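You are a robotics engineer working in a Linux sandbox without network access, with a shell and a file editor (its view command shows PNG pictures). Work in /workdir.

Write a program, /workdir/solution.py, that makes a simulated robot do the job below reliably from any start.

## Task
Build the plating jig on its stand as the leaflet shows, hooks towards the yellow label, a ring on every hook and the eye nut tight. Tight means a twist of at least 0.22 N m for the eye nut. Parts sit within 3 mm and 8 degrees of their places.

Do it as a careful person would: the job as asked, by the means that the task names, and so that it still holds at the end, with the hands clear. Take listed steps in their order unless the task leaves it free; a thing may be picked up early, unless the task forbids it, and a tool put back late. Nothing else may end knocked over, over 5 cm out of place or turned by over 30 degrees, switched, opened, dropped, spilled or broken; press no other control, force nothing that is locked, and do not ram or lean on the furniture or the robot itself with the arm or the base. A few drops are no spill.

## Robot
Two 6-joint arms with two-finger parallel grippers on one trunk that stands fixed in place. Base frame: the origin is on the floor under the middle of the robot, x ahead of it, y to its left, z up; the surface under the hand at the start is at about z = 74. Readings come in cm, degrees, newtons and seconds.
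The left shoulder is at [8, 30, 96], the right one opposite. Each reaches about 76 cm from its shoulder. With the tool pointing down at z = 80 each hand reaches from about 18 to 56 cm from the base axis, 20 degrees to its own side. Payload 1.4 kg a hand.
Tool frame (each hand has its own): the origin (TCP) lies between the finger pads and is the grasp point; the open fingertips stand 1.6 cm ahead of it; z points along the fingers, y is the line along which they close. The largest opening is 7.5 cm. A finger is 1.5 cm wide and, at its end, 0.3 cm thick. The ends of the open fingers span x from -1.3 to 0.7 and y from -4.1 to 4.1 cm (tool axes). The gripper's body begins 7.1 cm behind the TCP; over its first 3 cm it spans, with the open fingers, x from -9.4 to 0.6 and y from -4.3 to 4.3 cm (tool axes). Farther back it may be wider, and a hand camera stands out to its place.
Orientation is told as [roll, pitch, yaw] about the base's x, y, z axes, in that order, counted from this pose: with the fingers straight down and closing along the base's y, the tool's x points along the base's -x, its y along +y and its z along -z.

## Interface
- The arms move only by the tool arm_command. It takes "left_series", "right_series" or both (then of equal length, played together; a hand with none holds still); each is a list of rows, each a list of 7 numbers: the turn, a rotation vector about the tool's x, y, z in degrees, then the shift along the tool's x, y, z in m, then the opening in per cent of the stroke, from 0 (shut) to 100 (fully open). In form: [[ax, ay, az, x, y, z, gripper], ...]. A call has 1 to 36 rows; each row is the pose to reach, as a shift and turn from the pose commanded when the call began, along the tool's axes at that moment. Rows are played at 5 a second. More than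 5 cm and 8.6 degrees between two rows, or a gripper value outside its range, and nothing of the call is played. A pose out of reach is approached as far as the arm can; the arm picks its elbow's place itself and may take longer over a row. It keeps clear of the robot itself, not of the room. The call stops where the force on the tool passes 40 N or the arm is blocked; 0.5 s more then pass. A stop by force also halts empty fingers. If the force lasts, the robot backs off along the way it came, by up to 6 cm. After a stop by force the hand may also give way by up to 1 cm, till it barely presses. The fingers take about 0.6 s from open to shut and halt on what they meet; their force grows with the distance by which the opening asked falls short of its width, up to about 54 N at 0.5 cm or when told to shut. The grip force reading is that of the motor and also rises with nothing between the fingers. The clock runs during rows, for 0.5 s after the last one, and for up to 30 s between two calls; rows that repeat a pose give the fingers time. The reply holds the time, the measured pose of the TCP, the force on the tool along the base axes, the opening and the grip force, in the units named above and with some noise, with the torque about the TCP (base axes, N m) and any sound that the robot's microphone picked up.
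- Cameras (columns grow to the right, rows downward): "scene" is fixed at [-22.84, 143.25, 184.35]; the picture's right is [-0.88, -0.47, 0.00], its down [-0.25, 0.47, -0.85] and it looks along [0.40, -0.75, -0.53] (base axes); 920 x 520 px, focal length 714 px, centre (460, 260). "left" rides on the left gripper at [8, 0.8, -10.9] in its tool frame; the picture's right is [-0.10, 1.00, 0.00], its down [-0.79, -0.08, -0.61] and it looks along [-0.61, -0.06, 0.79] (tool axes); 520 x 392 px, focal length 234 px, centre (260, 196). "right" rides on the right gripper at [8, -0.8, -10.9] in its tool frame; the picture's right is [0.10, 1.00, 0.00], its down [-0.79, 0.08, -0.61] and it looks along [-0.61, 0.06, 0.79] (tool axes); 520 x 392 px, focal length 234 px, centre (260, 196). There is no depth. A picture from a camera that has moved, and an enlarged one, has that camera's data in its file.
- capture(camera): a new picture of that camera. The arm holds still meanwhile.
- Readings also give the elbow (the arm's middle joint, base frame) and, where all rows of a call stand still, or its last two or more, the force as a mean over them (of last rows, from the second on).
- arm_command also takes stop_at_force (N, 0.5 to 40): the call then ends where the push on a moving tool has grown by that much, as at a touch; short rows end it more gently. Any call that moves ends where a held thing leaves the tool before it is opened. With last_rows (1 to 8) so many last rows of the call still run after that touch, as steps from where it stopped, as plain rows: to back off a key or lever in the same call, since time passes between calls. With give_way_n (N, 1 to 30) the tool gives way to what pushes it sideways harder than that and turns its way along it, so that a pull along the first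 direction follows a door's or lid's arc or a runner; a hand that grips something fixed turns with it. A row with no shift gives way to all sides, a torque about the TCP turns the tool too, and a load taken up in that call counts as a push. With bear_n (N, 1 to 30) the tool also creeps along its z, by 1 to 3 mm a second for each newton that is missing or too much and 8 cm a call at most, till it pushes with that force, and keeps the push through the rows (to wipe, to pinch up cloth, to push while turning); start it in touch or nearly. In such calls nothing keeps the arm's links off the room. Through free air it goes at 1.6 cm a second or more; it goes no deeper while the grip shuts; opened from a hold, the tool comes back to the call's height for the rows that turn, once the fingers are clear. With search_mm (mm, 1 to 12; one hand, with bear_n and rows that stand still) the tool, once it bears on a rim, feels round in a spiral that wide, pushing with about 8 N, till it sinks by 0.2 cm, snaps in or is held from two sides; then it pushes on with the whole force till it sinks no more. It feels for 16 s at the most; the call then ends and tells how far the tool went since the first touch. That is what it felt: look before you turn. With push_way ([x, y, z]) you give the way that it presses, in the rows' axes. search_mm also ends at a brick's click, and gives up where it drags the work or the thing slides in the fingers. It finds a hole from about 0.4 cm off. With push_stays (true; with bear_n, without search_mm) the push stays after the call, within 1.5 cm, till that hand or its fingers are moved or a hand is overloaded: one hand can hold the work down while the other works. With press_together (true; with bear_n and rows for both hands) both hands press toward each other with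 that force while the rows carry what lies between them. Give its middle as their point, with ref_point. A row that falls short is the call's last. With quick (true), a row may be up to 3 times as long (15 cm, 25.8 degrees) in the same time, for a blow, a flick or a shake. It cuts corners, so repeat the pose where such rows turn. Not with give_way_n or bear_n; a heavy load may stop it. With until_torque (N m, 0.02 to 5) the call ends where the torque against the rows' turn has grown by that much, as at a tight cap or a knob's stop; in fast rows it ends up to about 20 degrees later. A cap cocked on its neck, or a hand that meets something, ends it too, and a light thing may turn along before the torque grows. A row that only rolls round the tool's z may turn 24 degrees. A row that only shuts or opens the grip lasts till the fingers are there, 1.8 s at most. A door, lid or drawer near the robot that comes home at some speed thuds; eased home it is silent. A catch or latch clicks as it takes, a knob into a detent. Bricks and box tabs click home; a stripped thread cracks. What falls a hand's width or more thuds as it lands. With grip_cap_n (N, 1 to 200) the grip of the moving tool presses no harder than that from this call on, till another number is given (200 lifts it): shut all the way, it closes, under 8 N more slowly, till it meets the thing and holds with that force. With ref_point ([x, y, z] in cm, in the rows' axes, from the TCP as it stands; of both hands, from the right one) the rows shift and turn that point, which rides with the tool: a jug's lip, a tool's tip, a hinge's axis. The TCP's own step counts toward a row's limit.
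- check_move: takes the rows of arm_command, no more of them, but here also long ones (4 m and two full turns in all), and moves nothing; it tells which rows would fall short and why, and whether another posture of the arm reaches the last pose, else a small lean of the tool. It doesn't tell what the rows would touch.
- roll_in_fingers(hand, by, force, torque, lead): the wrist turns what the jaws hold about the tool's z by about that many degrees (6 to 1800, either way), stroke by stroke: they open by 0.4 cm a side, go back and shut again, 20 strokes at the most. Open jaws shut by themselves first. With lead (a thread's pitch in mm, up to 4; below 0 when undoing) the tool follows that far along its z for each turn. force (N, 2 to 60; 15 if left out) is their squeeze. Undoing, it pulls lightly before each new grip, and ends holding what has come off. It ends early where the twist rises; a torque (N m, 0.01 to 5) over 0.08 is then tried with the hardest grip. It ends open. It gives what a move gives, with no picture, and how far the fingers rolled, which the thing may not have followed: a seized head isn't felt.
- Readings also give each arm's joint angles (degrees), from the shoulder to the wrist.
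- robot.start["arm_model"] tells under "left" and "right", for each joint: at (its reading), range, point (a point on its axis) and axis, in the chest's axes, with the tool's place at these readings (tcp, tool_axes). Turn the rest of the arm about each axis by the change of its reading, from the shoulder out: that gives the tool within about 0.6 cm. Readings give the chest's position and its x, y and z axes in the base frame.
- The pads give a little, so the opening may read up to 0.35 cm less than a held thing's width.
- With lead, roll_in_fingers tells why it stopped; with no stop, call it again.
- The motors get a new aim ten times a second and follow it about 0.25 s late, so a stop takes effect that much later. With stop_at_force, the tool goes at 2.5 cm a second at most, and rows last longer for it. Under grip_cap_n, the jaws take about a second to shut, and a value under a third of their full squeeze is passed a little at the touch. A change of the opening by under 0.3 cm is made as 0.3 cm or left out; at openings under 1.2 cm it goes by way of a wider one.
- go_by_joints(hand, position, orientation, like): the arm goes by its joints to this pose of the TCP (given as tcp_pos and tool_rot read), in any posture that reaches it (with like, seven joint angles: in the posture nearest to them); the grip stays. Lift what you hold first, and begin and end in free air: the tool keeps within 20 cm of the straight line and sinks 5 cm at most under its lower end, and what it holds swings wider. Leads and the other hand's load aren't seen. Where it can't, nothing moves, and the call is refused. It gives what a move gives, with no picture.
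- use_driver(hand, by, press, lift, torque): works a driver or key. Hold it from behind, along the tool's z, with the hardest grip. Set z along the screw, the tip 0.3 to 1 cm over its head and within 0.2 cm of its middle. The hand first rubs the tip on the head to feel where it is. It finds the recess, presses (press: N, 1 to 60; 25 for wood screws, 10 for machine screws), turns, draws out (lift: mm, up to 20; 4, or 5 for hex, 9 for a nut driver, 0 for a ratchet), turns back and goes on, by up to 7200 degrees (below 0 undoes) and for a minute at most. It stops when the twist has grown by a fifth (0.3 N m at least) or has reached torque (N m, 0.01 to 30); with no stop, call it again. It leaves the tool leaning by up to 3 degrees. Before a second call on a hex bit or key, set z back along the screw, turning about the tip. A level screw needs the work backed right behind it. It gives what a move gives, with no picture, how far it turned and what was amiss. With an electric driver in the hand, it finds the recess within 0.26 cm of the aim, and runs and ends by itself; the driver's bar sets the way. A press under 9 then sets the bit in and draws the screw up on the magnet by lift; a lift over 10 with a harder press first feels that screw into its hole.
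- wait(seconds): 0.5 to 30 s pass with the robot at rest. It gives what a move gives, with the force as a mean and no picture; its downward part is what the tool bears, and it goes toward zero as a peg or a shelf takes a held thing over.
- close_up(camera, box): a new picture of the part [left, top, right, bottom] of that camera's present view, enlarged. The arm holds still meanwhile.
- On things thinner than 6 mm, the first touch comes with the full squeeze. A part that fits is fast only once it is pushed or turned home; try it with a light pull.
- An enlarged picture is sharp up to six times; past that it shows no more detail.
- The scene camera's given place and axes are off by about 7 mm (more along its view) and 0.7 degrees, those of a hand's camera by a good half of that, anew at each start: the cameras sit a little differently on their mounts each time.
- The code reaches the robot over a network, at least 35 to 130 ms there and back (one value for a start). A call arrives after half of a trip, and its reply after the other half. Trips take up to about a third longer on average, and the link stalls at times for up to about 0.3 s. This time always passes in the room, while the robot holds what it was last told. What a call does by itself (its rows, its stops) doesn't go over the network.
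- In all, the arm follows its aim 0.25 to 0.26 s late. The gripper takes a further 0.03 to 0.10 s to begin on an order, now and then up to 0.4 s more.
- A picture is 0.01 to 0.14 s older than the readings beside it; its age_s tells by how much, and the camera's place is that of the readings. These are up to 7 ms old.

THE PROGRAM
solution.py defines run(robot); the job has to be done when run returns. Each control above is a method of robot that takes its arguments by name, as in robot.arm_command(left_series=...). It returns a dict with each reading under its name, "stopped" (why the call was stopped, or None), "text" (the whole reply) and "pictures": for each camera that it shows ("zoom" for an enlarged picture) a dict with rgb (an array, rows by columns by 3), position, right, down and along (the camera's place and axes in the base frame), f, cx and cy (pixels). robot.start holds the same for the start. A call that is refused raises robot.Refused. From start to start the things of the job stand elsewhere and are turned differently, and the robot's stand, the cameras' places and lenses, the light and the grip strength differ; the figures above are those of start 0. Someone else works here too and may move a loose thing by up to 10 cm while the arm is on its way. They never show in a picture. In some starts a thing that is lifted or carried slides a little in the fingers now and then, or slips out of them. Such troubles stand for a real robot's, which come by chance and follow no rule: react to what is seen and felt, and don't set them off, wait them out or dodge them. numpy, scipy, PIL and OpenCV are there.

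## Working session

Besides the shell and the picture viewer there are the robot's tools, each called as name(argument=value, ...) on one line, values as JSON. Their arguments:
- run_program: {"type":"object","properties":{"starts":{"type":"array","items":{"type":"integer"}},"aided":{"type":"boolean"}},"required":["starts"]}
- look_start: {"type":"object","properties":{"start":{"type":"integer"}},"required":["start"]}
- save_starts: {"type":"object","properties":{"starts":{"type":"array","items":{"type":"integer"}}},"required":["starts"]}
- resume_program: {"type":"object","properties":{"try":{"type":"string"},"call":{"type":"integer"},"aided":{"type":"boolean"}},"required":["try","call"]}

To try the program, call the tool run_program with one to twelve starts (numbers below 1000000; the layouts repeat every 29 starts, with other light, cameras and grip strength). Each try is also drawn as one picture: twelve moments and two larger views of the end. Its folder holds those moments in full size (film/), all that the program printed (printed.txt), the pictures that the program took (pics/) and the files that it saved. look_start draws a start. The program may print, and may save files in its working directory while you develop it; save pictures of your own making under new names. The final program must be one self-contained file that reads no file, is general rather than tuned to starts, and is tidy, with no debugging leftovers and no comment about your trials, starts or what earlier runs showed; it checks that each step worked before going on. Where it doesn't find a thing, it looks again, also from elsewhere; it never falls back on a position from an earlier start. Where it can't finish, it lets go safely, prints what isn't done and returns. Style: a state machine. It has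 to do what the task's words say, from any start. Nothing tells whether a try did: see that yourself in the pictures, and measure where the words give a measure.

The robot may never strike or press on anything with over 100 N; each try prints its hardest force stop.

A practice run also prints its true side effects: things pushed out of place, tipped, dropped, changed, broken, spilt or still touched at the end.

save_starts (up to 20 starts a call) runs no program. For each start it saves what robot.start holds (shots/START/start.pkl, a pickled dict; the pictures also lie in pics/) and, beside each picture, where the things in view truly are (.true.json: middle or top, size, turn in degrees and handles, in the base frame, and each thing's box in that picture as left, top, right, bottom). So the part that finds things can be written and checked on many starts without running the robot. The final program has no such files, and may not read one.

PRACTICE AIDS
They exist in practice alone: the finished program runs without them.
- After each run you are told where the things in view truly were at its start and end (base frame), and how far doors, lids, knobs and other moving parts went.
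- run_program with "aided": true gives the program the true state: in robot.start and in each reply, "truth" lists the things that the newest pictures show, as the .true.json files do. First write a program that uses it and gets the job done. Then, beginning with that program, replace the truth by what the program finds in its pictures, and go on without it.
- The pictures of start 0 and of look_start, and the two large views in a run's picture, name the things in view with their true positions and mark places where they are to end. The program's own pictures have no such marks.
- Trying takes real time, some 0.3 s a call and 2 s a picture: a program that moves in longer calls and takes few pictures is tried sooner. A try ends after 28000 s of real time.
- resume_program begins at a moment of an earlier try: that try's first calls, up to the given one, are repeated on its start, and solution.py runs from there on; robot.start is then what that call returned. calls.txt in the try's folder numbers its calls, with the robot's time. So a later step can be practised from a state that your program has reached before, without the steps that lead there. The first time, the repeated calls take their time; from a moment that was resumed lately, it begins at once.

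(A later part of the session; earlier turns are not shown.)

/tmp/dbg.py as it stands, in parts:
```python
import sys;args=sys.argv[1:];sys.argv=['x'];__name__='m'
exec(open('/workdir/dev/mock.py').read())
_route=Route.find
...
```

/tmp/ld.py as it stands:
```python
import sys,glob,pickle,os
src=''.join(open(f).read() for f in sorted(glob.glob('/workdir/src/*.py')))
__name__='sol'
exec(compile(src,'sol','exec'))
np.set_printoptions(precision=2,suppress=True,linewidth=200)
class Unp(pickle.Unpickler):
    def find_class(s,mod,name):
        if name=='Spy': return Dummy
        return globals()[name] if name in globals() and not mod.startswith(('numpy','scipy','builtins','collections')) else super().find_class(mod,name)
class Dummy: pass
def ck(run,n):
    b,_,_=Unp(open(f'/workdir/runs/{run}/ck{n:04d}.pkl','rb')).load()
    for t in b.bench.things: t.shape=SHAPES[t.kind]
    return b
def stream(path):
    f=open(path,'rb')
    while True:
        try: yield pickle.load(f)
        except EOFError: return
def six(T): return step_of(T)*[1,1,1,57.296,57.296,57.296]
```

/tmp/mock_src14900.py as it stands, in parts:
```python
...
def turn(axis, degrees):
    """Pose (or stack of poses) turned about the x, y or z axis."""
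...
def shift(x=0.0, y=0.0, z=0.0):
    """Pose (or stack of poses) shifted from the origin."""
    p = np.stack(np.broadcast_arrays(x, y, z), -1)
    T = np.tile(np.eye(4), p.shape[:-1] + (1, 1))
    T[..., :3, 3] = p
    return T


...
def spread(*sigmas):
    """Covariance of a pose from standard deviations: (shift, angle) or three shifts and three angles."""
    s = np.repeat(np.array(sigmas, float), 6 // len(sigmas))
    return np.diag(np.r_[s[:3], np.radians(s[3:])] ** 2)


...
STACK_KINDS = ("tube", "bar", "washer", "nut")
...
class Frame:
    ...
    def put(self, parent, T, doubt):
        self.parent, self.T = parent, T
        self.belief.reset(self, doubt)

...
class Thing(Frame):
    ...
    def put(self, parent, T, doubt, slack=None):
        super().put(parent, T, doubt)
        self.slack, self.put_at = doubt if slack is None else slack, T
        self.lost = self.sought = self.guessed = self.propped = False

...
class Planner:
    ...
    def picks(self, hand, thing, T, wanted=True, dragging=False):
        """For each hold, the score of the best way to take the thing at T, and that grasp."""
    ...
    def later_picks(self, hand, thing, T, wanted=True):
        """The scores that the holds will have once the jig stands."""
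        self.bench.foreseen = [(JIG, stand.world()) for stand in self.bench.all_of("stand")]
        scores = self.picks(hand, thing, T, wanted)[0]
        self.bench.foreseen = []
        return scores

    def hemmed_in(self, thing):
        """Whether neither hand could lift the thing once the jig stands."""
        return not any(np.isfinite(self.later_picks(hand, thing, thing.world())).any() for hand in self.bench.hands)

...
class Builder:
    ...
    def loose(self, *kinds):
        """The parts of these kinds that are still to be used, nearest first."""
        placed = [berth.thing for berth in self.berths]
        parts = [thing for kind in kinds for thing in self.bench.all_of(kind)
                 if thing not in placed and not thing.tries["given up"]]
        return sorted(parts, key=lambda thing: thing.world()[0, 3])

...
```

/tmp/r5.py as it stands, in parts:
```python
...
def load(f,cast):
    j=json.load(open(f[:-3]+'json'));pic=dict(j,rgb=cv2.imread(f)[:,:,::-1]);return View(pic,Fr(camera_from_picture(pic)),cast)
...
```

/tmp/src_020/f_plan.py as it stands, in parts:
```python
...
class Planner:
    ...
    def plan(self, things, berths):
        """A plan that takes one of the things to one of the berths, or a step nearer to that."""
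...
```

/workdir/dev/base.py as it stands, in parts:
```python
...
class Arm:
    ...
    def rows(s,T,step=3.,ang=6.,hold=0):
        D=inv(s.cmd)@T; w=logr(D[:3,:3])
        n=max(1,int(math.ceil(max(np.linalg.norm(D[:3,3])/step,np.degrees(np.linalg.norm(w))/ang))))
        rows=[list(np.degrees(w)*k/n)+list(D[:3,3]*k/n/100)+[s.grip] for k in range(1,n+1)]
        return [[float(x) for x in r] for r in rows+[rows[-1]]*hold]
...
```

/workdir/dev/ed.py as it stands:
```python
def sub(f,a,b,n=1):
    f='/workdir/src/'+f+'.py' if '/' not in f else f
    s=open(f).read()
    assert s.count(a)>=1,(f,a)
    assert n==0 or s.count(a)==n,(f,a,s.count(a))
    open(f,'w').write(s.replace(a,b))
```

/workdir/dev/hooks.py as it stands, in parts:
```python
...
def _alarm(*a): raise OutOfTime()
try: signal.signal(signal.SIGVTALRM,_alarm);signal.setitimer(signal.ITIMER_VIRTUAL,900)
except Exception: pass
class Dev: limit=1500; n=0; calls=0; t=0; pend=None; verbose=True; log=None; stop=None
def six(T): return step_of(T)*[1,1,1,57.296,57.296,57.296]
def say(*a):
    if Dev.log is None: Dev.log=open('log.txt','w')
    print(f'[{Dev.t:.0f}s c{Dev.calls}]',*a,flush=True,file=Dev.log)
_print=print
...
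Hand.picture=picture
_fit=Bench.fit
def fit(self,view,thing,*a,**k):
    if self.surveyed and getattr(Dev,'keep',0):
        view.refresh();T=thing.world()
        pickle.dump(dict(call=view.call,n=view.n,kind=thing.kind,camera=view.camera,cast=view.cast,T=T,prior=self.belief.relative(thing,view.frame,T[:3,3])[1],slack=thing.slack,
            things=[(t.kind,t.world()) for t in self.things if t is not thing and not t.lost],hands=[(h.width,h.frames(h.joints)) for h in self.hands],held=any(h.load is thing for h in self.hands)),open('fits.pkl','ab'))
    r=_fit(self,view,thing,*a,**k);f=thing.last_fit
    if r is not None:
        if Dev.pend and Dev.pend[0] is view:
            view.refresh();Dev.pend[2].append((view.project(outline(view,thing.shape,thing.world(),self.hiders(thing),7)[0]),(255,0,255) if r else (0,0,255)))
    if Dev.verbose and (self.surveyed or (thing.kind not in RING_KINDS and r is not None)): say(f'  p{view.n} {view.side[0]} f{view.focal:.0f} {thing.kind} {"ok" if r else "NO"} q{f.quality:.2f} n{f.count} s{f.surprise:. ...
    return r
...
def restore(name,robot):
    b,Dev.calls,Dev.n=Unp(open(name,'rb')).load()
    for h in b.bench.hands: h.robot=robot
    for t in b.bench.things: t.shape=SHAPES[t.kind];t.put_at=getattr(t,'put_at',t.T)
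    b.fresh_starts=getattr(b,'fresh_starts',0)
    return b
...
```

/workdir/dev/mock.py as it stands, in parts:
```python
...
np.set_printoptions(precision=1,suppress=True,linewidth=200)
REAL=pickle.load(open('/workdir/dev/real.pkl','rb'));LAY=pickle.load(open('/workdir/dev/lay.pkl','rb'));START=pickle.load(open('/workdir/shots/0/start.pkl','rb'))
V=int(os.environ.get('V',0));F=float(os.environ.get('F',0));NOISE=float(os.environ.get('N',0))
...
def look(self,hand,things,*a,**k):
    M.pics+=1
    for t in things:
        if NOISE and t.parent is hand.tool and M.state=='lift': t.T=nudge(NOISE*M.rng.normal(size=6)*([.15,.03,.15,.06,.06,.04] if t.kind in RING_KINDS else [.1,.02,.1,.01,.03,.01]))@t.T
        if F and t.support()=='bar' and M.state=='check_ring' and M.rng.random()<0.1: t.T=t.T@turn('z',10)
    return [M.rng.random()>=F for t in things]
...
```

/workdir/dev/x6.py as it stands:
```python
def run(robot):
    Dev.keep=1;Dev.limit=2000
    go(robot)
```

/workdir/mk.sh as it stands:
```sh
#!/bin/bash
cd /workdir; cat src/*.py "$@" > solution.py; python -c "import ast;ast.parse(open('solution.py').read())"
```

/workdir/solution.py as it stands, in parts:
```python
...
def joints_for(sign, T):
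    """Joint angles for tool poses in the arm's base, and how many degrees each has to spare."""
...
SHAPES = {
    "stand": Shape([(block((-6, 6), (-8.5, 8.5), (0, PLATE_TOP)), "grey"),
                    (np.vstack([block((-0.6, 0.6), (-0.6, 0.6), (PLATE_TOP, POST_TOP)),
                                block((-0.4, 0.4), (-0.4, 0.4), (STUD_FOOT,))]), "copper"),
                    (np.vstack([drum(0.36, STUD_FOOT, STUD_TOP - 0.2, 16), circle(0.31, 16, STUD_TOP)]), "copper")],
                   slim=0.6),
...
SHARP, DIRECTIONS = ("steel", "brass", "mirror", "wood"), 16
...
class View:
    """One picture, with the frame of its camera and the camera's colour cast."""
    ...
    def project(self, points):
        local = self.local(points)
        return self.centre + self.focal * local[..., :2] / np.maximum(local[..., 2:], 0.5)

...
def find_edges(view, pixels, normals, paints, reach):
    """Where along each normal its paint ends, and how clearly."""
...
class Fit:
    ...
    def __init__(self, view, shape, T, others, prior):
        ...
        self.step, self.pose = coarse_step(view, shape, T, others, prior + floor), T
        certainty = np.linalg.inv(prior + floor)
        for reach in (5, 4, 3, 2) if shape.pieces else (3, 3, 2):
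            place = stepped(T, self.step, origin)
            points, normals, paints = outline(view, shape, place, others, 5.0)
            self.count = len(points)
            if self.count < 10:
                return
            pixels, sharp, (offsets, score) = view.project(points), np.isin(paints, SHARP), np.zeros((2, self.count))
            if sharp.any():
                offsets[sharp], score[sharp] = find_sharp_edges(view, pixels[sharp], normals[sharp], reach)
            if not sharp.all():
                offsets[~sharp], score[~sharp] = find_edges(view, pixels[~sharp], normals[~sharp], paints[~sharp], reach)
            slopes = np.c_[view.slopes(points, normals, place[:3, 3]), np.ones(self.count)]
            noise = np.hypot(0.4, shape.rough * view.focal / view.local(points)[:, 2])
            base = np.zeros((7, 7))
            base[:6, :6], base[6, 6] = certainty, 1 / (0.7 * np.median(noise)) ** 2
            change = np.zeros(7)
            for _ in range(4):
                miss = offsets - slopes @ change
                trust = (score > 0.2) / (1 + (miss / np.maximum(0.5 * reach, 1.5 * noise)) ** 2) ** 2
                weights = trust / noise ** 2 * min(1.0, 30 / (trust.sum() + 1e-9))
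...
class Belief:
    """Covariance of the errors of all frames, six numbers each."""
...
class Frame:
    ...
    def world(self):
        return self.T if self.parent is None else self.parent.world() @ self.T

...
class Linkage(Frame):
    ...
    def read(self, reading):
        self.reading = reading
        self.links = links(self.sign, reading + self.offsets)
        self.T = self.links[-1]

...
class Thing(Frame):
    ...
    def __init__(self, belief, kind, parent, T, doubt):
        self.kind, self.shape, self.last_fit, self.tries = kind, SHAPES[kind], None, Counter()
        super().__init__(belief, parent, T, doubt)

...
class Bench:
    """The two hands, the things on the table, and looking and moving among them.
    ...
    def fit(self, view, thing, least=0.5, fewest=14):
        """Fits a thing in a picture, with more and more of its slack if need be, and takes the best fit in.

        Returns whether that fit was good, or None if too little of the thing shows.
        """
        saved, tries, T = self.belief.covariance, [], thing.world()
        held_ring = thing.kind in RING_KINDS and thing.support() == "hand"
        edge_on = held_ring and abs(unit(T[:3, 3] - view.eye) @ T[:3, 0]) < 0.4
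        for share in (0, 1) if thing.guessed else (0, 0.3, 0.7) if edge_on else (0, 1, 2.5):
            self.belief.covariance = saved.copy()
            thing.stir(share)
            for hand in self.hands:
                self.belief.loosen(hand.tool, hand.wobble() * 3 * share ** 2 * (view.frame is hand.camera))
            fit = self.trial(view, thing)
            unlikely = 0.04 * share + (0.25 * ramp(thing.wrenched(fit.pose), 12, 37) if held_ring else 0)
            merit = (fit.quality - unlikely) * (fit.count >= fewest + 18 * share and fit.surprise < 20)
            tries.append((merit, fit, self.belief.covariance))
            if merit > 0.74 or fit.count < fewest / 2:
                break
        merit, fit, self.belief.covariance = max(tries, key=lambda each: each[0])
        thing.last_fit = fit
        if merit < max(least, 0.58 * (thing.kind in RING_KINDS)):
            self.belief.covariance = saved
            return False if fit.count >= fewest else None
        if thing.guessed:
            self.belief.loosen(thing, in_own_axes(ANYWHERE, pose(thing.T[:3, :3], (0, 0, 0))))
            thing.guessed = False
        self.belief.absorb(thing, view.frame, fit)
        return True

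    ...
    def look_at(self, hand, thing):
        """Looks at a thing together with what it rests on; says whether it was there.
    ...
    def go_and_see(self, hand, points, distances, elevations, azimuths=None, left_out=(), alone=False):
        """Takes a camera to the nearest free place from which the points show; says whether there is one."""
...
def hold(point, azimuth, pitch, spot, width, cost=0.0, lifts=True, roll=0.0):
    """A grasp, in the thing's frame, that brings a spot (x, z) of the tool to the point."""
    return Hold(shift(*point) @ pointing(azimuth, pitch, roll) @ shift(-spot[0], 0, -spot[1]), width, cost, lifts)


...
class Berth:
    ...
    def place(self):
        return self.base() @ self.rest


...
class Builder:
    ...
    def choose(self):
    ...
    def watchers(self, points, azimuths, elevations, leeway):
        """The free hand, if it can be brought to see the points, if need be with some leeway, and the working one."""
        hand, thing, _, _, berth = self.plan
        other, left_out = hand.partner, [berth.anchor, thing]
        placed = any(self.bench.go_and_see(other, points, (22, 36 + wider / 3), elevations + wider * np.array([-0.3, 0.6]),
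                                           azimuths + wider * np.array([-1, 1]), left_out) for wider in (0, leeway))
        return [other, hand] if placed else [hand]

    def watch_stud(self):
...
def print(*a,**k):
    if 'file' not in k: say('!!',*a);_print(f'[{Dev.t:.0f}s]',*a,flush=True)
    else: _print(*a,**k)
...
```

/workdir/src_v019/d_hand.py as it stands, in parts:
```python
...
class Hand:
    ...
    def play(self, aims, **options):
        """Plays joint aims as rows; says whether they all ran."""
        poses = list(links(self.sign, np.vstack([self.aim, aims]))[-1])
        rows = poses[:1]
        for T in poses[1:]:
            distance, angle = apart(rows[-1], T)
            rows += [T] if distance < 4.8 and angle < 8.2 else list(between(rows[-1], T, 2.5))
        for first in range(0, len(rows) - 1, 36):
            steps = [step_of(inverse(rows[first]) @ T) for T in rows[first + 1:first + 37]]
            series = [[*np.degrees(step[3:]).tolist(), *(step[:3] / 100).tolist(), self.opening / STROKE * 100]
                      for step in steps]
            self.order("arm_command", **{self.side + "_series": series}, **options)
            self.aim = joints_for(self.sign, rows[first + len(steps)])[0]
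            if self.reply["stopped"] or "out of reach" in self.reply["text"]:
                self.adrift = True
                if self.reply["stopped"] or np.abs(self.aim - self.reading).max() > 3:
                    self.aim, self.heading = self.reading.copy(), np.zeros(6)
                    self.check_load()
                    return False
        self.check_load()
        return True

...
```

```bash
cd /workdir; cat /tmp/m1.txt | tail -20; sed -n 1,140p runs/028_start154/log.txt | grep -v ' NO q' | cut -c1-160
```

```text
                                                                     ^^^^^^^^^^^^^^^^^^^
AttributeError: 'R' object has no attribute 'close_up'
--- 10 [54.5 13.5]
Traceback (most recent call last):
  File "/tmp/dbg.py", line 26, in <module>
    b=build(l,int(seed or l));print('---',l,stand_of(l));b.run()
                                                         ~~~~~^^
  File "/tmp/mock_src14909.py", line 2147, in run
    state = state()
  File "<string>", line 75, in g
  File "/tmp/mock_src14909.py", line 2312, in reach
    if not bench.look_at(hand, thing):
           ~~~~~~~~~~~~~^^^^^^^^^^^^^
  File "/tmp/mock_src14909.py", line 1499, in look_at
    view, flat = hand.picture(self.zoom_box(hand, thing.corners(), 1.2)), abs(thing.T[2, 2]) > 0.9
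                 ~~~~~~~~~~~~^^^^^^^^^^^^^^^^^^^^^^^^^^^^^^^^^^^^^^^^^^^
  File "/tmp/mock_src14909.py", line 1001, in picture
    reply = self.robot.capture(camera=self.side) if box is None else self.robot.close_up(camera=self.side, box=box)
                                                                     ^^^^^^^^^^^^^^^^^^^
AttributeError: 'R' object has no attribute 'close_up'
[0s c544] == choose cpu 1
[0s c544] stand [49.02  8.45 74.05 -0.07  0.68  0.11] 
[0s c544] leaflet [ 60.61  -9.66  74.1   -0.08  -0.11 -10.91] 
[0s c544] tube [49.16  8.46 86.26  0.06  0.96 -0.06] 
[0s c544] tube [49.07  8.4  78.75  0.12  0.34  0.07] 
[0s c544] tube [49.25  8.47 93.84  0.33  0.13  0.09] 
[0s c544] bar [49.34  8.5  89.36  0.09  0.29 -1.04] 
[0s c544] washer [49.32  8.49 98.73 -0.03 -0.21  0.16] 
[0s c544] rack [ 42.48 -21.59  74.01  -0.15  -0.13   0.16] 
[0s c544] bar [49.34  8.52 96.92  0.15  0.32  0.63] 
[0s c544] bar [49.23  8.41 81.72 -0.04  0.46 -0.6 ] 
[0s c544] nut [ 38.06   3.03  83.28   0.75  -1.46 116.19] LOST
[0s c544] left [-0.52  1.05 -0.44  0.35 -2.09  0.87] [ 5.67 30.21 95.83  0.34 -1.19  0.23] lag [ 0.   -0.   -0.   -0.    0.    0.    0.98  0.95  1.    1.02  1.0
[0s c544] right [ 0.06  0.73 -0.33 -1.3  -0.43  0.27] [  5.21 -30.3   95.95  -0.02  -0.78   0.02] lag [-0.24  0.13 -0.01  0.03 -0.02 -0.11  0.81  0.98  0.9   0.
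[0s c544] == search cpu 1
[997s c546]   mv l 17 at [ 18.66  37.22 104.36] miss [-0.01  0.01  0.  ] 0.3 F [2.2, -0.2, 2.0] w 1.98 0.0
[1003s c548]   mv r 20 at [35.96 -7.35 97.99] miss [ 0.11  0.06 -0.01] 0.3 F [-3.3, -2.7, -3.2] w 1.66 0.2
[1003s c552]   p237 r f1168 nut ok q0.80 n141 s2 [ 0.58  0.27  0.35  0.32 -0.3  -9.7 ]
[1003s c552] == choose cpu 2
[1003s c552]   plan left nut [38.8   5.33 75.2 ] z [ 0.35 -0.6  -0.72] cost 3.00 w 2.4 to [33.33  6.78 75.2 ]
[1003s c552] == reach cpu 12
[1018s c553]   mv l 18 at [37.44  8.04 78.96] miss [0.18 0.06 0.09] 0.4 F [-1.6, 2.0, 1.4] w 4.42 0.1
[1018s c554]   p238 l f1168 nut ok q0.90 n94 s2 [ 0.4  -0.11  0.18 -0.   -0.15 -1.52]
[1018s c554] == grasp cpu 12
[1020s c555]   mv l 5 at [38.38  6.49 77.19] miss [-0.09  0.03  0.06] 0.1 F [-2.1, 1.5, 1.0] w 4.42 0.0
[1020s c556]   p239 l f1168 nut ok q0.96 n104 s2 [-0.11  0.14  0.19  0.   -0.01  0.08]
[1022s c557]   mv l 5 at [38.84  5.58 76.07] miss [-0.05 -0.01  0.  ] 0.1 F [-2.4, 2.1, 1.5] w 4.42 0.0
[1024s c558]   grip (0, 4) 2.3 56.9
[1024s c558] == lift cpu 12
[1026s c559]   mv l 6 at [38.84  5.57 78.94] miss [-0.13  0.08 -0.23] 0.5 F [-0.6, 0.2, -3.8] w 2.3 56.9
[1026s c560]   p240 l f1090 nut ok q0.98 n99 s1 [-0.08  0.14  0.06  0.15  0.22 -0.06]
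[1026s c560] == bring cpu 13
[1029s c561]   mv l 12 at [33.4   7.05 79.04] miss [ 0.01  0.1  -0.06] 0.3 F [-3.6, 1.0, -0.6] w 2.27 57.1
[1029s c561] == set_down cpu 13
[1029s c562]   p241 l f1090 nut ok q0.99 n98 s0 [ 0.04  0.13  0.03  0.33 -0.1  -0.06]
[1031s c563]   mv l 7 at [33.22  6.97 76.23] miss [-0.16  0.02  0.17] 0.6 F [0.1, 0.5, 2.1] w 2.27 57.3
[1031s c563] == release cpu 13
[1033s c564]   grip (3.7, 3) 3.68 0.0
[1035s c565]   mv l 9 at [33.87  9.68 79.12] miss [-0.02 -0.02  0.04] 0.2 F [0.7, -0.9, -3.1] w 3.68 0.1
[1035s c565] == check cpu 13
[1035s c566]   p242 l f1168 nut ok q0.87 n94 s2 [-0.06 -0.21  0.19 -0.05 -0.15 -1.19]
[1035s c566] == choose cpu 13
[1035s c566]   plan left nut [33.2   6.56 75.21] z [ 0.08  0.3  -0.95] cost 3.00 w 2.4 to [49.33  8.56 99.58]
[1035s c566] == reach cpu 13
[1040s c567]   mv r 20 at [ 18.77 -37.89 104.54] miss [ 0.1  -0.02 -0.06] 0.4 F [0.0, 0.8, 2.3] w 1.66 0.1
[1044s c568]   mv l 13 at [32.62  4.18 80.14] miss [-0.03 -0.1   0.02] 0.3 F [-1.9, 4.1, 0.9] w 4.38 0.1
[1044s c569]   p243 l f881 nut ok q0.80 n204 s3 [0.   0.59 0.02 0.29 0.01 0.98]
[1044s c569] == grasp cpu 13
[1046s c570]   mv l 5 at [32.93  5.68 77.72] miss [0.07 0.06 0.01] 0.2 F [0.6, -0.7, 0.9] w 4.38 0.1
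[1046s c571]   p244 l f803 nut ok q0.74 n196 s2 [-0.09 -0.04 -0.12  0.34 -0.02  0.2 ]
[1048s c572]   mv l 5 at [32.97  6.05 76.23] miss [ 0.04  0.05 -0.04] 0.3 F [0.1, 0.4, 1.3] w 4.38 0.1
[1049s c573]   grip (0, 4) 2.3 57.3
[1049s c573] == lift cpu 13
[1051s c574]   mv l 6 at [32.97  6.15 79.2 ] miss [0.02 0.04 0.02] 0.1 F [-0.6, -0.7, -3.3] w 2.3 56.9
[1051s c575]   p245 l f751 nut ok q0.95 n130 s6 [-0.    0.    0.37  3.27 -0.69  0.23]
[1051s c575] == bring cpu 13
[1058s c576]   mv l 28 at [ 48.85   9.44 102.56] miss [ 0.    0.05 -0.1 ] 0.4 F [0.7, -0.7, 0.8] w 2.3 56.8
[1058s c576] == thread cpu 14
[1062s c577]   mv r 15 at [ 32.57  -7.57 117.17] miss [-0.1   0.03  0.03] 0.3 F [-1.2, -1.3, -4.9] w 1.66 0.1
[1062s c578]   p246 l f636 stand ok q0.95 n22 s0 [ 0.02  0.09  0.02  0.   -0.    0.06]
[1062s c578]   p246 l f636 nut ok q0.82 n60 s1 [ 0.07 -0.15  0.04 -0.85 -0.42 -0.24]
[1062s c579]   p247 r f1168 washer ok q0.89 n27 s0 [ 0.03 -0.17 -0.05  0.1   0.12 -0.08]
[1062s c579]   p247 r f1168 nut ok q0.90 n49 s4 [-0.08  0.37 -0.26  1.37  1.02  0.05]
[1065s c580]   mv l 8 at [ 48.97   9.3  101.56] miss [0.01 0.01 0.02] 0.2 F [-0.1, 0.5, 1.6] w 2.3 57.5
[1067s c581]   mv r 5 at [ 34.42  -1.63 113.7 ] miss [ 0.04  0.01 -0.05] 0.2 F [-0.2, -0.5, 1.1] w 1.66 0.1
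[1067s c582]   p248 l f669 nut ok q0.84 n90 s4 [-0.09  0.18 -0.08 -0.27 -0.21 -0.26]
[1067s c583]   p249 r f1159 washer ok q0.89 n36 s0 [-0.01 -0.06  0.1   0.02 -0.06  0.02]
[1067s c583]   p249 r f1159 nut ok q0.90 n58 s1 [-0.11 -0.04  0.   -0.22 -0.05  0.29]
[1069s c584]   mv l 8 at [ 48.93   9.31 100.06] miss [-0.02  0.04  0.  ] 0.4 F [-0.2, 1.4, 2.0] w 2.3 56.9
[1069s c584] == release cpu 14
[1071s c585]   grip (3.7, 3) 3.71 0.1
[1073s c586]   mv l 7 at [ 46.98  12.82 100.29] miss [-0.01  0.05 -0.06] 0.4 F [4.0, -1.7, -1.7] w 3.71 0.1
[1073s c586] == check cpu 14
[1073s c587]   p250 l f678 nut ok q0.75 n126 s2 [-0.07  0.06 -0.17  0.57 -0.71 -1.  ]
[1073s c587] == choose cpu 14
[1073s c587] == face_nut cpu 14
[1077s c588]   mv r 16 at [ 18.6  -37.84 104.66] miss [-0.04  0.06  0.05] 0.4 F [-0.3, 0.0, 1.4] w 1.66 0.0
[1083s c589]   mv l 23 at [ 46.36   6.79 105.14] miss [-0.05 -0.03 -0.1 ] 0.4 F [-2.4, 5.0, -2.4] w 5.41 0.0
[1083s c590]   p251 l f580 nut ok q0.87 n100 s3 [ 0.15  0.21 -0.27 -0.25 -0.03 -0.34]
[1083s c590] == wind cpu 15
[1085s c591]   mv l 4 at [ 49.17   8.43 102.68] miss [-0.12 -0.01 -0.11] 0.3 F [-1.1, -0.2, 1.0] w 5.41 0.1
[1085s c592]   p252 l f466 nut ok q0.79 n77 s2 [-0.05 -0.01 -0.27  0.06  0.31  1.38]
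[1092s c593]   mv l 31 at [ 49.31   8.62 102.45] miss [-0.06 -0.01 -0.07] 0.2 F [-5.6, 0.3, -2.6] w 5.41 0.2
[1094s c594]   grip (0, 3) 3.36 57.1
[1096s c595]   mv l 6 at [ 49.3    8.69 102.4 ] miss [-0.07  0.06 -0.35] 0.8 F [-5.6, 0.4, -0.1] w 3.36 57.1
[1098s c596]   grip (5.4, 3) 5.38 0.0
[1098s c596] == wind cpu 15
[1102s c597]   mv l 17 at [ 49.27   8.43 102.72] miss [ 0.01  0.01 -0.04] 0.1 F [-3.1, 4.0, -3.6] w 5.38 0.0
[1102s c598]   p253 l f462 nut ok q0.85 n96 s1 [ 0.03  0.1  -0.26  0.23  0.31 -0.68]
[1104s c599]   grip (0, 3) 0.67 56.8
[1112s c600]   mv l 28 at [ 49.32   8.65 102.64] miss [-0.1   0.01  0.17] 0.9 F [-6.3, -0.1, 0.7] w 0.67 56.6
[1114s c601]   grip (5.4, 3) 5.44 0.0
[1114s c601] == wind cpu 16
[1119s c602]   mv l 17 at [ 49.25   8.35 102.6 ] miss [-0.01 -0.09 -0.02] 0.4 F [-3.5, 4.5, -2.6] w 5.44 0.1
[1119s c603]   p254 l f482 nut ok q0.95 n147 s1 [ 0.1   0.07  0.13 -0.05 -0.01 -0.64]
[1120s c604]   grip (0, 3) 3.36 56.6
[1130s c605]   mv l 28 at [ 49.3    8.66 102.59] miss [-0.14  0.05 -0.13] 1.0 F [-6.2, 0.0, 0.3] w 3.36 57.1
[1132s c606]   grip (5.4, 3) 5.38 0.0
[1132s c606] == wind cpu 16
[1136s c607]   mv l 17 at [ 49.23   8.53 102.6 ] miss [-0.05  0.09 -0.04] 0.3 F [-3.5, 3.5, -1.2] w 5.38 0.0
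[1136s c608]   p255 l f464 nut ok q0.74 n72 s1 [-0.    0.09 -0.13  0.22  0.19  2.47]
[1138s c609]   grip (0, 3) 0.67 57.2
[1148s c610]   mv l 29 at [ 49.3    8.63 102.54] miss [-0.14 -0.04  0.07] 0.6 F [-6.1, -1.1, 0.2] w 0.67 56.5
[1150s c611]   grip (5.4, 3) 5.38 0.0
[1150s c611] == wind cpu 16
[1154s c612]   mv l 17 at [ 49.24   8.44 102.59] miss [-0.04 -0.01  0.03] 0.4 F [-4.2, 4.3, -2.2] w 5.38 0.1
[1154s c613]   p256 l f482 nut ok q0.96 n147 s0 [0.04 0.06 0.11 0.08 0.01 1.62]
[1156s c614]   grip (0, 3) 3.36 57.4
[1167s c615]   mv l 29 at [ 49.32   8.63 102.54] miss [-0.11 -0.02 -0.09] 0.8 F [-6.7, 0.4, -0.1] w 3.36 56.6
[1169s c616]   grip (5.4, 3) 5.38 0.1
[1169s c616] == wind cpu 16
[1173s c617]   mv l 17 at [ 49.21   8.39 102.48] miss [-0.08 -0.06 -0.09] 0.3 F [-2.8, 3.0, -2.5] w 5.38 0.0
[1173s c618]   p257 l f467 nut ok q0.88 n96 s2 [ 0.02  0.05 -0.18 -0.6  -0.08 -0.78]
[1175s c619]   grip (0, 3) 0.67 57.0
[1184s c620] STOPPED stopped in row 26 (left hand): the torque grew by the amount asked; the commanded pose is now the measured one
[1184s c620]   mv l 28 at [ 49.26   8.54 102.6 ] miss [-0.17 -0.13  0.24] 4.8 F [2.1, 0.1, 2.2] w 0.67 56.6
[1184s c620] == tighten cpu 16
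[1186s c621]   mv l 3 at [ 49.31   8.64 102.57] miss [ 0.05  0.09 -0.03] 1.2 F [-5.1, -0.1, 0.6] w 0.67 57.6
```

```bash
cd /workdir; grep -n "Bench\.\(look\|scan\|fit\)" dev/mock.py; awk 'length>120{print FILENAME": "FNR": "$0}' src/*.py; ./mk.sh; python - <<'E'
import ast,re,collections
s=open('/workdir/solution.py').read();t=ast.parse(s)
names=collections.Counter(re.findall(r'[A-Za-z_]\w*',s))
for n in ast.walk(t):
    if isinstance(n,(ast.FunctionDef,ast.ClassDef)) and names[n.name]<2: print('unused def',n.name)
    if isinstance(n,ast.Name) and isinstance(n.ctx,ast.Store) and names[n.id]<2: print('unused name',n.id)
    if isinstance(n,ast.Attribute) and isinstance(n.ctx,ast.Store) and not any(isinstance(m,ast.Attribute) and m.attr==n.attr and isinstance(m.ctx,ast.Load) for m in ast.walk(t)): print('write-only',n.attr)
    if isinstance(n,ast.FunctionDef):
        st={m.id for m in ast.walk(n) if isinstance(m,ast.Name) and isinstance(m.ctx,ast.Store)}|{a.arg for a in n.args.args};ld={m.id for m in ast.walk(n) if isinstance(m,ast.Name) and isinstance(m.ctx,ast.Load)}
        if st-ld-{'_','self'}: print('unused local',n.name,st-ld-{'_','self'})
E
```

```text
33:Bench.look=look;Bench.fit_fingers=lambda *a:None
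42:Bench.scan=scan
src/c_vision.py: 229:         points = line @ np.swapaxes(Rotation.from_rotvec(steps[:, 3:]).as_matrix(), 1, 2) + steps[:, None, :3] + T[:3, 3]
src/c_vision.py: 295:                 offsets[~sharp], score[~sharp] = find_edges(view, pixels[~sharp], normals[~sharp], paints[~sharp], reach)
src/d_hand.py: 160:             self.aim, fell_short = joints_for(self.sign, rows[first + len(steps)])[0], "out of reach" in self.reply["text"]
src/g_job.py: 325:         placed = any(self.bench.go_and_see(other, points, (22, 36 + wider / 3), elevations + wider * np.array([-0.3, 0.6]),
write-only last_fit
write-only last_fit
```

```bash
cd /workdir; cat > /tmp/p1.py <<'E'
import sys;sys.path.insert(0,'/workdir/dev')
from ed import sub
sub('c_vision','''        points = line @ np.swapaxes(Rotation.from_rotvec(steps[:, 3:]).as_matrix(), 1, 2) + steps[:, None, :3] + T[:3, 3]
''','''        turned = line @ np.swapaxes(Rotation.from_rotvec(steps[:, 3:]).as_matrix(), 1, 2)
        points = turned + steps[:, None, :3] + T[:3, 3]
''')
sub('c_vision','''            if not sharp.all():
                offsets[~sharp], score[~sharp] = find_edges(view, pixels[~sharp], normals[~sharp], paints[~sharp], reach)
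''','''            if matt.any():
                offsets[matt], score[matt] = find_edges(view, pixels[matt], normals[matt], paints[matt], reach)
''')
sub('c_vision','''            pixels, sharp, (offsets, score) = view.project(points), np.isin(paints, SHARP), np.zeros((2, self.count))
''','''            pixels, (offsets, score) = view.project(points), np.zeros((2, self.count))
            sharp, matt = np.isin(paints, SHARP), ~np.isin(paints, SHARP)
''')
sub('d_hand','''            self.aim, fell_short = joints_for(self.sign, rows[first + len(steps)])[0], "out of reach" in self.reply["text"]
''','''            self.aim = joints_for(self.sign, rows[first + len(steps)])[0]
            fell_short = "out of reach" in self.reply["text"]
''')
sub('g_job','''        other, left_out = hand.partner, [berth.anchor, thing]
        placed = any(self.bench.go_and_see(other, points, (22, 36 + wider / 3), elevations + wider * np.array([-0.3, 0.6]),
                                           azimuths + wider * np.array([-1, 1]), left_out) for wider in (0, leeway))
        return [other, hand] if placed else [hand]
''','''        for wider in (0, leeway):
            limits = (22, 36 + wider / 3), elevations + wider * np.array([-0.3, 0.6]), azimuths + wider * np.array([-1, 1])
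            if self.bench.go_and_see(hand.partner, points, *limits, [berth.anchor, thing]):
                return [hand.partner, hand]
        return [hand]
'''.replace('''            limits = (22, 36 + wider / 3), elevations + wider * np.array([-0.3, 0.6]), azimuths + wider * np.array([-1, 1])
            if self.bench.go_and_see(hand.partner, points, *limits, [berth.anchor, thing]):
''','''            angles = elevations + wider * np.array([-0.3, 0.6]), azimuths + wider * np.array([-1, 1])
            if self.bench.go_and_see(hand.partner, points, (22, 36 + wider / 3), *angles, [berth.anchor, thing]):
'''))
sub('c_vision','self.kind, self.shape, self.last_fit, self.tries = kind, SHAPES[kind], None, Counter()','self.kind, self.shape, self.tries = kind, SHAPES[kind], Counter()')
sub('e_bench','''        thing.last_fit = fit
''','')
sub('/workdir/dev/hooks.py','''    r=_fit(self,view,thing,*a,**k);f=thing.last_fit
''','''    Dev.trials=[];Dev.absorbed=None
    r=_fit(self,view,thing,*a,**k);f=Dev.absorbed or max(Dev.trials,key=lambda f:f.quality)
''')
sub('/workdir/dev/hooks.py','''_fit=Bench.fit
''','''_fit=Bench.fit;_trial=Bench.trial;_absorb=Belief.absorb;_lead=Bench.hooks_lead;Dev.trials=[]
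def trial(self,view,thing):
    f=_trial(self,view,thing);Dev.trials.append(f);return f
def absorb(self,frame,camera,fit):
    Dev.absorbed=fit;return _absorb(self,frame,camera,fit)
def hooks_lead(self,view,bar):
    r=_lead(self,view,bar)
    if r<0.1: say(f'  hooks lead {r:.2f}')
    return r
Bench.trial=trial;Belief.absorb=absorb;Bench.hooks_lead=hooks_lead
''')
sub('/workdir/dev/mock.py','Bench.look=look;','Bench.look=look;Bench.look_at=lambda s,h,t:s.look(h,[t])[0];')
E
python /tmp/p1.py; awk 'length>120{print FILENAME": "FNR": "$0}' src/*.py; grep -n last_fit dev/mock.py /tmp/dbg.py; ./mk.sh dev/hooks.py dev/x6.py
cat > /tmp/smoke.py <<'E'
import os,types;os.makedirs('/tmp/sm',exist_ok=True);os.chdir('/tmp/sm')
import sys,glob,pickle,json
exec(open('/workdir/solution.py').read().replace('signal.setitimer','(lambda *a:0)'))
np.set_printoptions(precision=2,suppress=True)
b=restore('/workdir/runs/027_start160/ck0271.pkl',None);be=b.bench;h=be.hands[0]
f=open('/workdir/runs/027_start160/fits.pkl','rb')
while 1:
    r=pickle.load(f)
    if r['n']==117: break
fn=sorted(glob.glob('/workdir/runs/027_start160/pics/*.png'),key=lambda f:int(os.path.basename(f).split('_')[0]))[119];j=json.load(open(fn[:-3]+'json'))
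def pic(box=None):
    v=View(dict(rgb=cv2.imread(fn)[:,:,::-1],f=j['f'],cx=j['cx'],cy=j['cy']),h.camera,h.cast);v.n=1;v.side='left';v.call=1;return v
h.picture=pic;Dev.keep=1
t=b.plan.thing;_print(six(t.world()),be.look_at(h,t),six(t.world()),be.look_at(h,t),six(t.world()))
_print(b.choose().__name__,b.plan.hold.width,b.plan.berth.place()[:3,3]);_print(open('log.txt').read()[-900:])
E
(OMP_NUM_THREADS=1 F=0.02 N=1 timeout 130 python -u /tmp/dbg.py 10 > /tmp/m1.txt 2>&1) & (OMP_NUM_THREADS=1 python /tmp/smoke.py > /tmp/m3.txt 2>&1; OMP_NUM_THREADS=1 N=1 timeout 120 python -u /tmp/dbg.py 15 > /tmp/m2.txt 2>&1); wait; tail -n 14 /tmp/m[123].txt | cut -c1-600
```

```text
==> /tmp/m1.txt <==
--- 10 [54.5 13.5]
reach: the triangle ring does not show before the hand
wind: the nut does not show on the stud
wind: the nut does not show on the stud
wind: the nut does not show on the stud
The jig is built.
Ltu Ltu~ Lba~ Lba Lla Rla Lla Rla Ltu Lba~ Lba Ltr Rtr Ltr Rtr Rtr Ltu Lba~ Lba Rsm Rsm Lsm Rsm Lwa Rnu~ Lnu <face_nut> <search> <face_nut> <search> <face_nut> <search> <face_nut> <face_nut> <face_nut> <face_nut> | t 1208 pics 275 {} {'choose': 37, 'reach': 5, 'bring': 9}
(2, 1.0, 0.2) (3, 1.6, 0.3) (2, 1.6, 0.1) (3, 1.1, 0.2) (2, 1.6, 0.2) (2, 1.0, 0.2) (4, 1.7, 0.6) (2, 1.1, 0.2) (2, 1.2, 0.2) (3, 1.2, 0.4) (3, 2.4, 0.4) (2, 1.0, 0.2) (2, 1.2, 0.2) (5, 1.2, 0.9) (2, 1.7, 0.1) (2, 1.0, 0.1) (2, 1.2, 0.2) (3, 1.2, 0.3) (3, 1.6, 0.5) (2, 1.3, 0.2) (2, 1.5, 0.2) (2, 1.0, 0.2) (2, 1.2, 0.2) (2, 2.0, 0.2) (4, 1.3, 0.4) (3, 1.3, 0.3) (2, 1.0, 0.2) (2, 1.2, 0.2) (2, 1.0, 0.1) (2, 1.1, 0.2) (2, 1.3, 0.2) (2, 1.4, 0.2) (2, 1.0, 0.2) (3, 1.5, 0.8) (2, 1.0, 0.2) (3, 1.1, 0.6) (2, 1.2, 0.5) (2, 1.5, 0.3) (4, 1.6, 0.8) (2, 1.0, 0.3) (3, 1.0, 0.6) (2, 1.6, 0.4) (4, 1.5, 0.5

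==> /tmp/m2.txt <==
--- 15 [49.5 23.5]
   route review right None FAIL 4s [ 61.1  68.5  74.5 -51.3 103.8 -28.5] [-30. -45. 120.  72.  90.  -0.] [1.4 3. ] [(np.float64(1.4), 'triangle ring', 3), (np.float64(2.0), 'bar', 15)] [(np.float64(8.9), 'trunk', 67), (np.float64(36.0), 'rack', 2)]
going to look: there is no free way
The jig is built.
Ltu Lba> Lba~ Lba Rla Lla Rla Lla Ltu Lba~ Lba Rtr Ltr Ltr Ltr =Rtr Ltu Lba~ Lba Rsm Rsm Lsm Lsm Lwa Lnu <face_nut> <face_nut> <face_nut> <face_nut> | t 1198 pics 261 {'seat': (np.float64(-1.1), 'sm'), 'release': (np.float64(-1.65), 'sm'), 'review': (np.float64(-1.36), None)} {'choose': 49, 'reach': 5, 'bring': 12, 'review': 5}
(2, 2.0, 0.1) (3, 1.2, 0.5) (3, 2.0, 0.4) (2, 1.2, 0.1) (3, 1.1, 0.3) (2, 1.4, 0.2) (3, 1.5, 0.5) (2, 2.5, 0.3) (3, 1.5, 0.3) (2, 1.0, 0.2) (5, 1.9, 1.1) (2, 1.4, 0.3) (3, 1.0, 0.3) (3, 1.3, 0.3) (2, 1.0, 0.2) (2, 1.3, 0.2) (2, 1.1, 0.3) (2, 1.0, 0.4) (2, 1.0, 0.2) (5, 1.1, 1.0) (2, 1.0, 0.2) (2, 1.0, 0.1) (2, 1.5, 0.2) (3, 1.6, 0.7) (4, 1.4, 0.6) (3, 1.1, 0.6) (3, 1.1, 0.4) (3, 1.6, 0.4) (3, 2.6, 0.4) (3, 1.5, 0.3) (3, 1.4, 0.4) (2, 1.1, 0.3) (2, 1.4, 0.4) (2, 1.0, 0.3) (2, 1.0, 0.2) (5, 1.2, 1.6) (3, 1.2, 0.4) (3, 1.3, 0.8) (2, 1.9, 0.4) (2, 1.0, 0.2) (2, 1.0, 0.3) (2, 1.2, 0.2) (2, 1.3, 0.3

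==> /tmp/m3.txt <==
[23.22 46.74 74.    0.    0.07 -1.77] True [ 23.23  46.8   74.     0.11   0.05 178.23] True [ 23.23  46.82  74.     0.11   0.07 178.23]
reach 1.04 [23.53 42.83 74.  ]
c271] washer [ 29.73  -6.72  74.25   0.    -0.   -36.71] 
[0s c271] rack [42.45 -6.03 74.   -0.09 -0.15  0.74] 
[0s c271] tube [ 22.59  25.59  77.     0.03  -0.09 -26.24] 
[0s c271] tube [48.83 24.17 78.86  0.29  0.52  0.91] 
[0s c271] bar [ 34.67  46.52  74.     0.01   0.   165.91] 
[0s c271] bar [49.04 24.18 81.9  -0.    0.17  0.44] 
[0s c271] bar [ 23.23  46.82  74.     0.11   0.07 178.23] 
[0s c271] left [-0.44  0.16  0.07  5.79  0.42  0.81] [ 7.6  30.03 95.36  0.6  -0.65  0.2 ] lag [ 0.03  0.01  0.    0.04 -0.    0.04  1.04  1.09  0.98  1.11  1.    1.01] cast [ 0.   -0.03 -0.22]
[0s c271] right [ 0.29  1.43 -0.16  1.09 -1.94 -2.67] [  6.41 -30.34  96.5   -0.14  -1.43   0.13] lag [ 0.08 -0.03  0.08  0.01  0.15  0.05  0.98  0.97  0.95  1.15  0.97  1.  ] cast [ 0.01 -0.05 -0.02]
[0s c271]   plan left bar [23.23 46.82 74.  ] z [ 0.01  0.5  -0.87] cost 0.50 w 1.04 to [23.53 42.83 74.  ]
```

```bash
cd /workdir; cat > /tmp/dr.py <<'E'
exec(open('/tmp/ld.py').read())
import time
b=ck('027_start160',271);P=b.planner;be=b.bench;t=b.plan.thing;t.T=t.T@turn('z',180);b.fresh_starts=b.troubles=0;P.failures=[]
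h=be.hands[0]
for dx,dy in((0,0),(1,0),(2,0),(3,0),(0,-2),(0,2),(0,4)):
    s,g=P.picks(h,t,shift(dx,dy)@t.world());s2=P.later_picks(h,t,shift(dx,dy)@t.world());print(dx,dy,np.isfinite(s).sum(),np.isfinite(s2).sum(),s.max())
print(P.hemmed_in(t),[(x.kind,x.world()[:2,3]) for x in b.loose(*STACK_KINDS)])
for k in range(5):
    t0=time.time();r=b.choose();p=b.plan
    if p is None: print(r.__name__);continue
    print(r.__name__,p.thing.kind,p.thing.world()[:2,3],p.hold.width,p.hold.lifts,'to',six(p.berth.place()),f'{time.time()-t0:.0f}s')
    if p.berth.anchor is not None: break
    p.thing.put(None,p.berth.rest,spread(.3,2));p.thing.tries['moved']+=1
E
python /tmp/dr.py
```

```text
0 0 0 0 -inf
1 0 3 3 16.19988626078972
2 0 3 3 16.19988626078972
3 0 4 4 16.19988626078968
0 -2 0 0 -inf
0 2 1 1 16.19988626078972
0 4 2 2 16.1998862607897
True [('tube', array([22.59, 25.61])), ('bar', array([23.22, 46.74])), ('nut', array([29.42,  1.04])), ('washer', array([29.73, -6.7 ])), ('bar', array([34.68, 46.54]))]
reach bar [23.22 46.74] 1.04 False to [ 23.51  42.75  74.     0.12  -0.   178.23] 0s
reach bar [23.51 42.75] 2.8 True to [49.81 52.93 74.    0.    0.   21.85] 5s
reach bar [49.81 52.93] 2.8 True to [48.92 24.23 89.36  0.08  0.51  0.86] 0s
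```

```bash
cd /workdir && cat mk.sh && ./mk.sh dev/hooks.py dev/x6.py && wc -l solution.py && tail -20 solution.py && ls runs | tail -5
```

```text
#!/bin/bash
cd /workdir; cat src/*.py "$@" > solution.py; python -c "import ast;ast.parse(open('solution.py').read())"
2945 solution.py
    if hasattr(Builder,_n): traced(_n)
def final_truth(robot,b):
    out={}
    for cam in ('scene','left','right'):
        t=robot.capture(camera=cam).get('truth')
        if not t: return
        out[cam]=t
    pickle.dump((out,[(t.kind,t.support(),t.world(),t.T,t.lost) for t in b.bench.things]),open('truth.pkl','wb'))
def go(robot,ck=None,state='survey'):
    try:
        robot=Spy(robot);b=Builder(robot) if ck is None else restore(ck,robot)
        if state!='survey': b.survey=getattr(b,state)
        b.run()
        report(b.bench)
        final_truth(robot.r,b)
    except OutOfTime: _print('OUT OF TIME')
    finally: flush_picture()
def run(robot):
    Dev.keep=1;Dev.limit=2000
    go(robot)
027_start162
027_start163
027_start164
027_start165
028_start154
```

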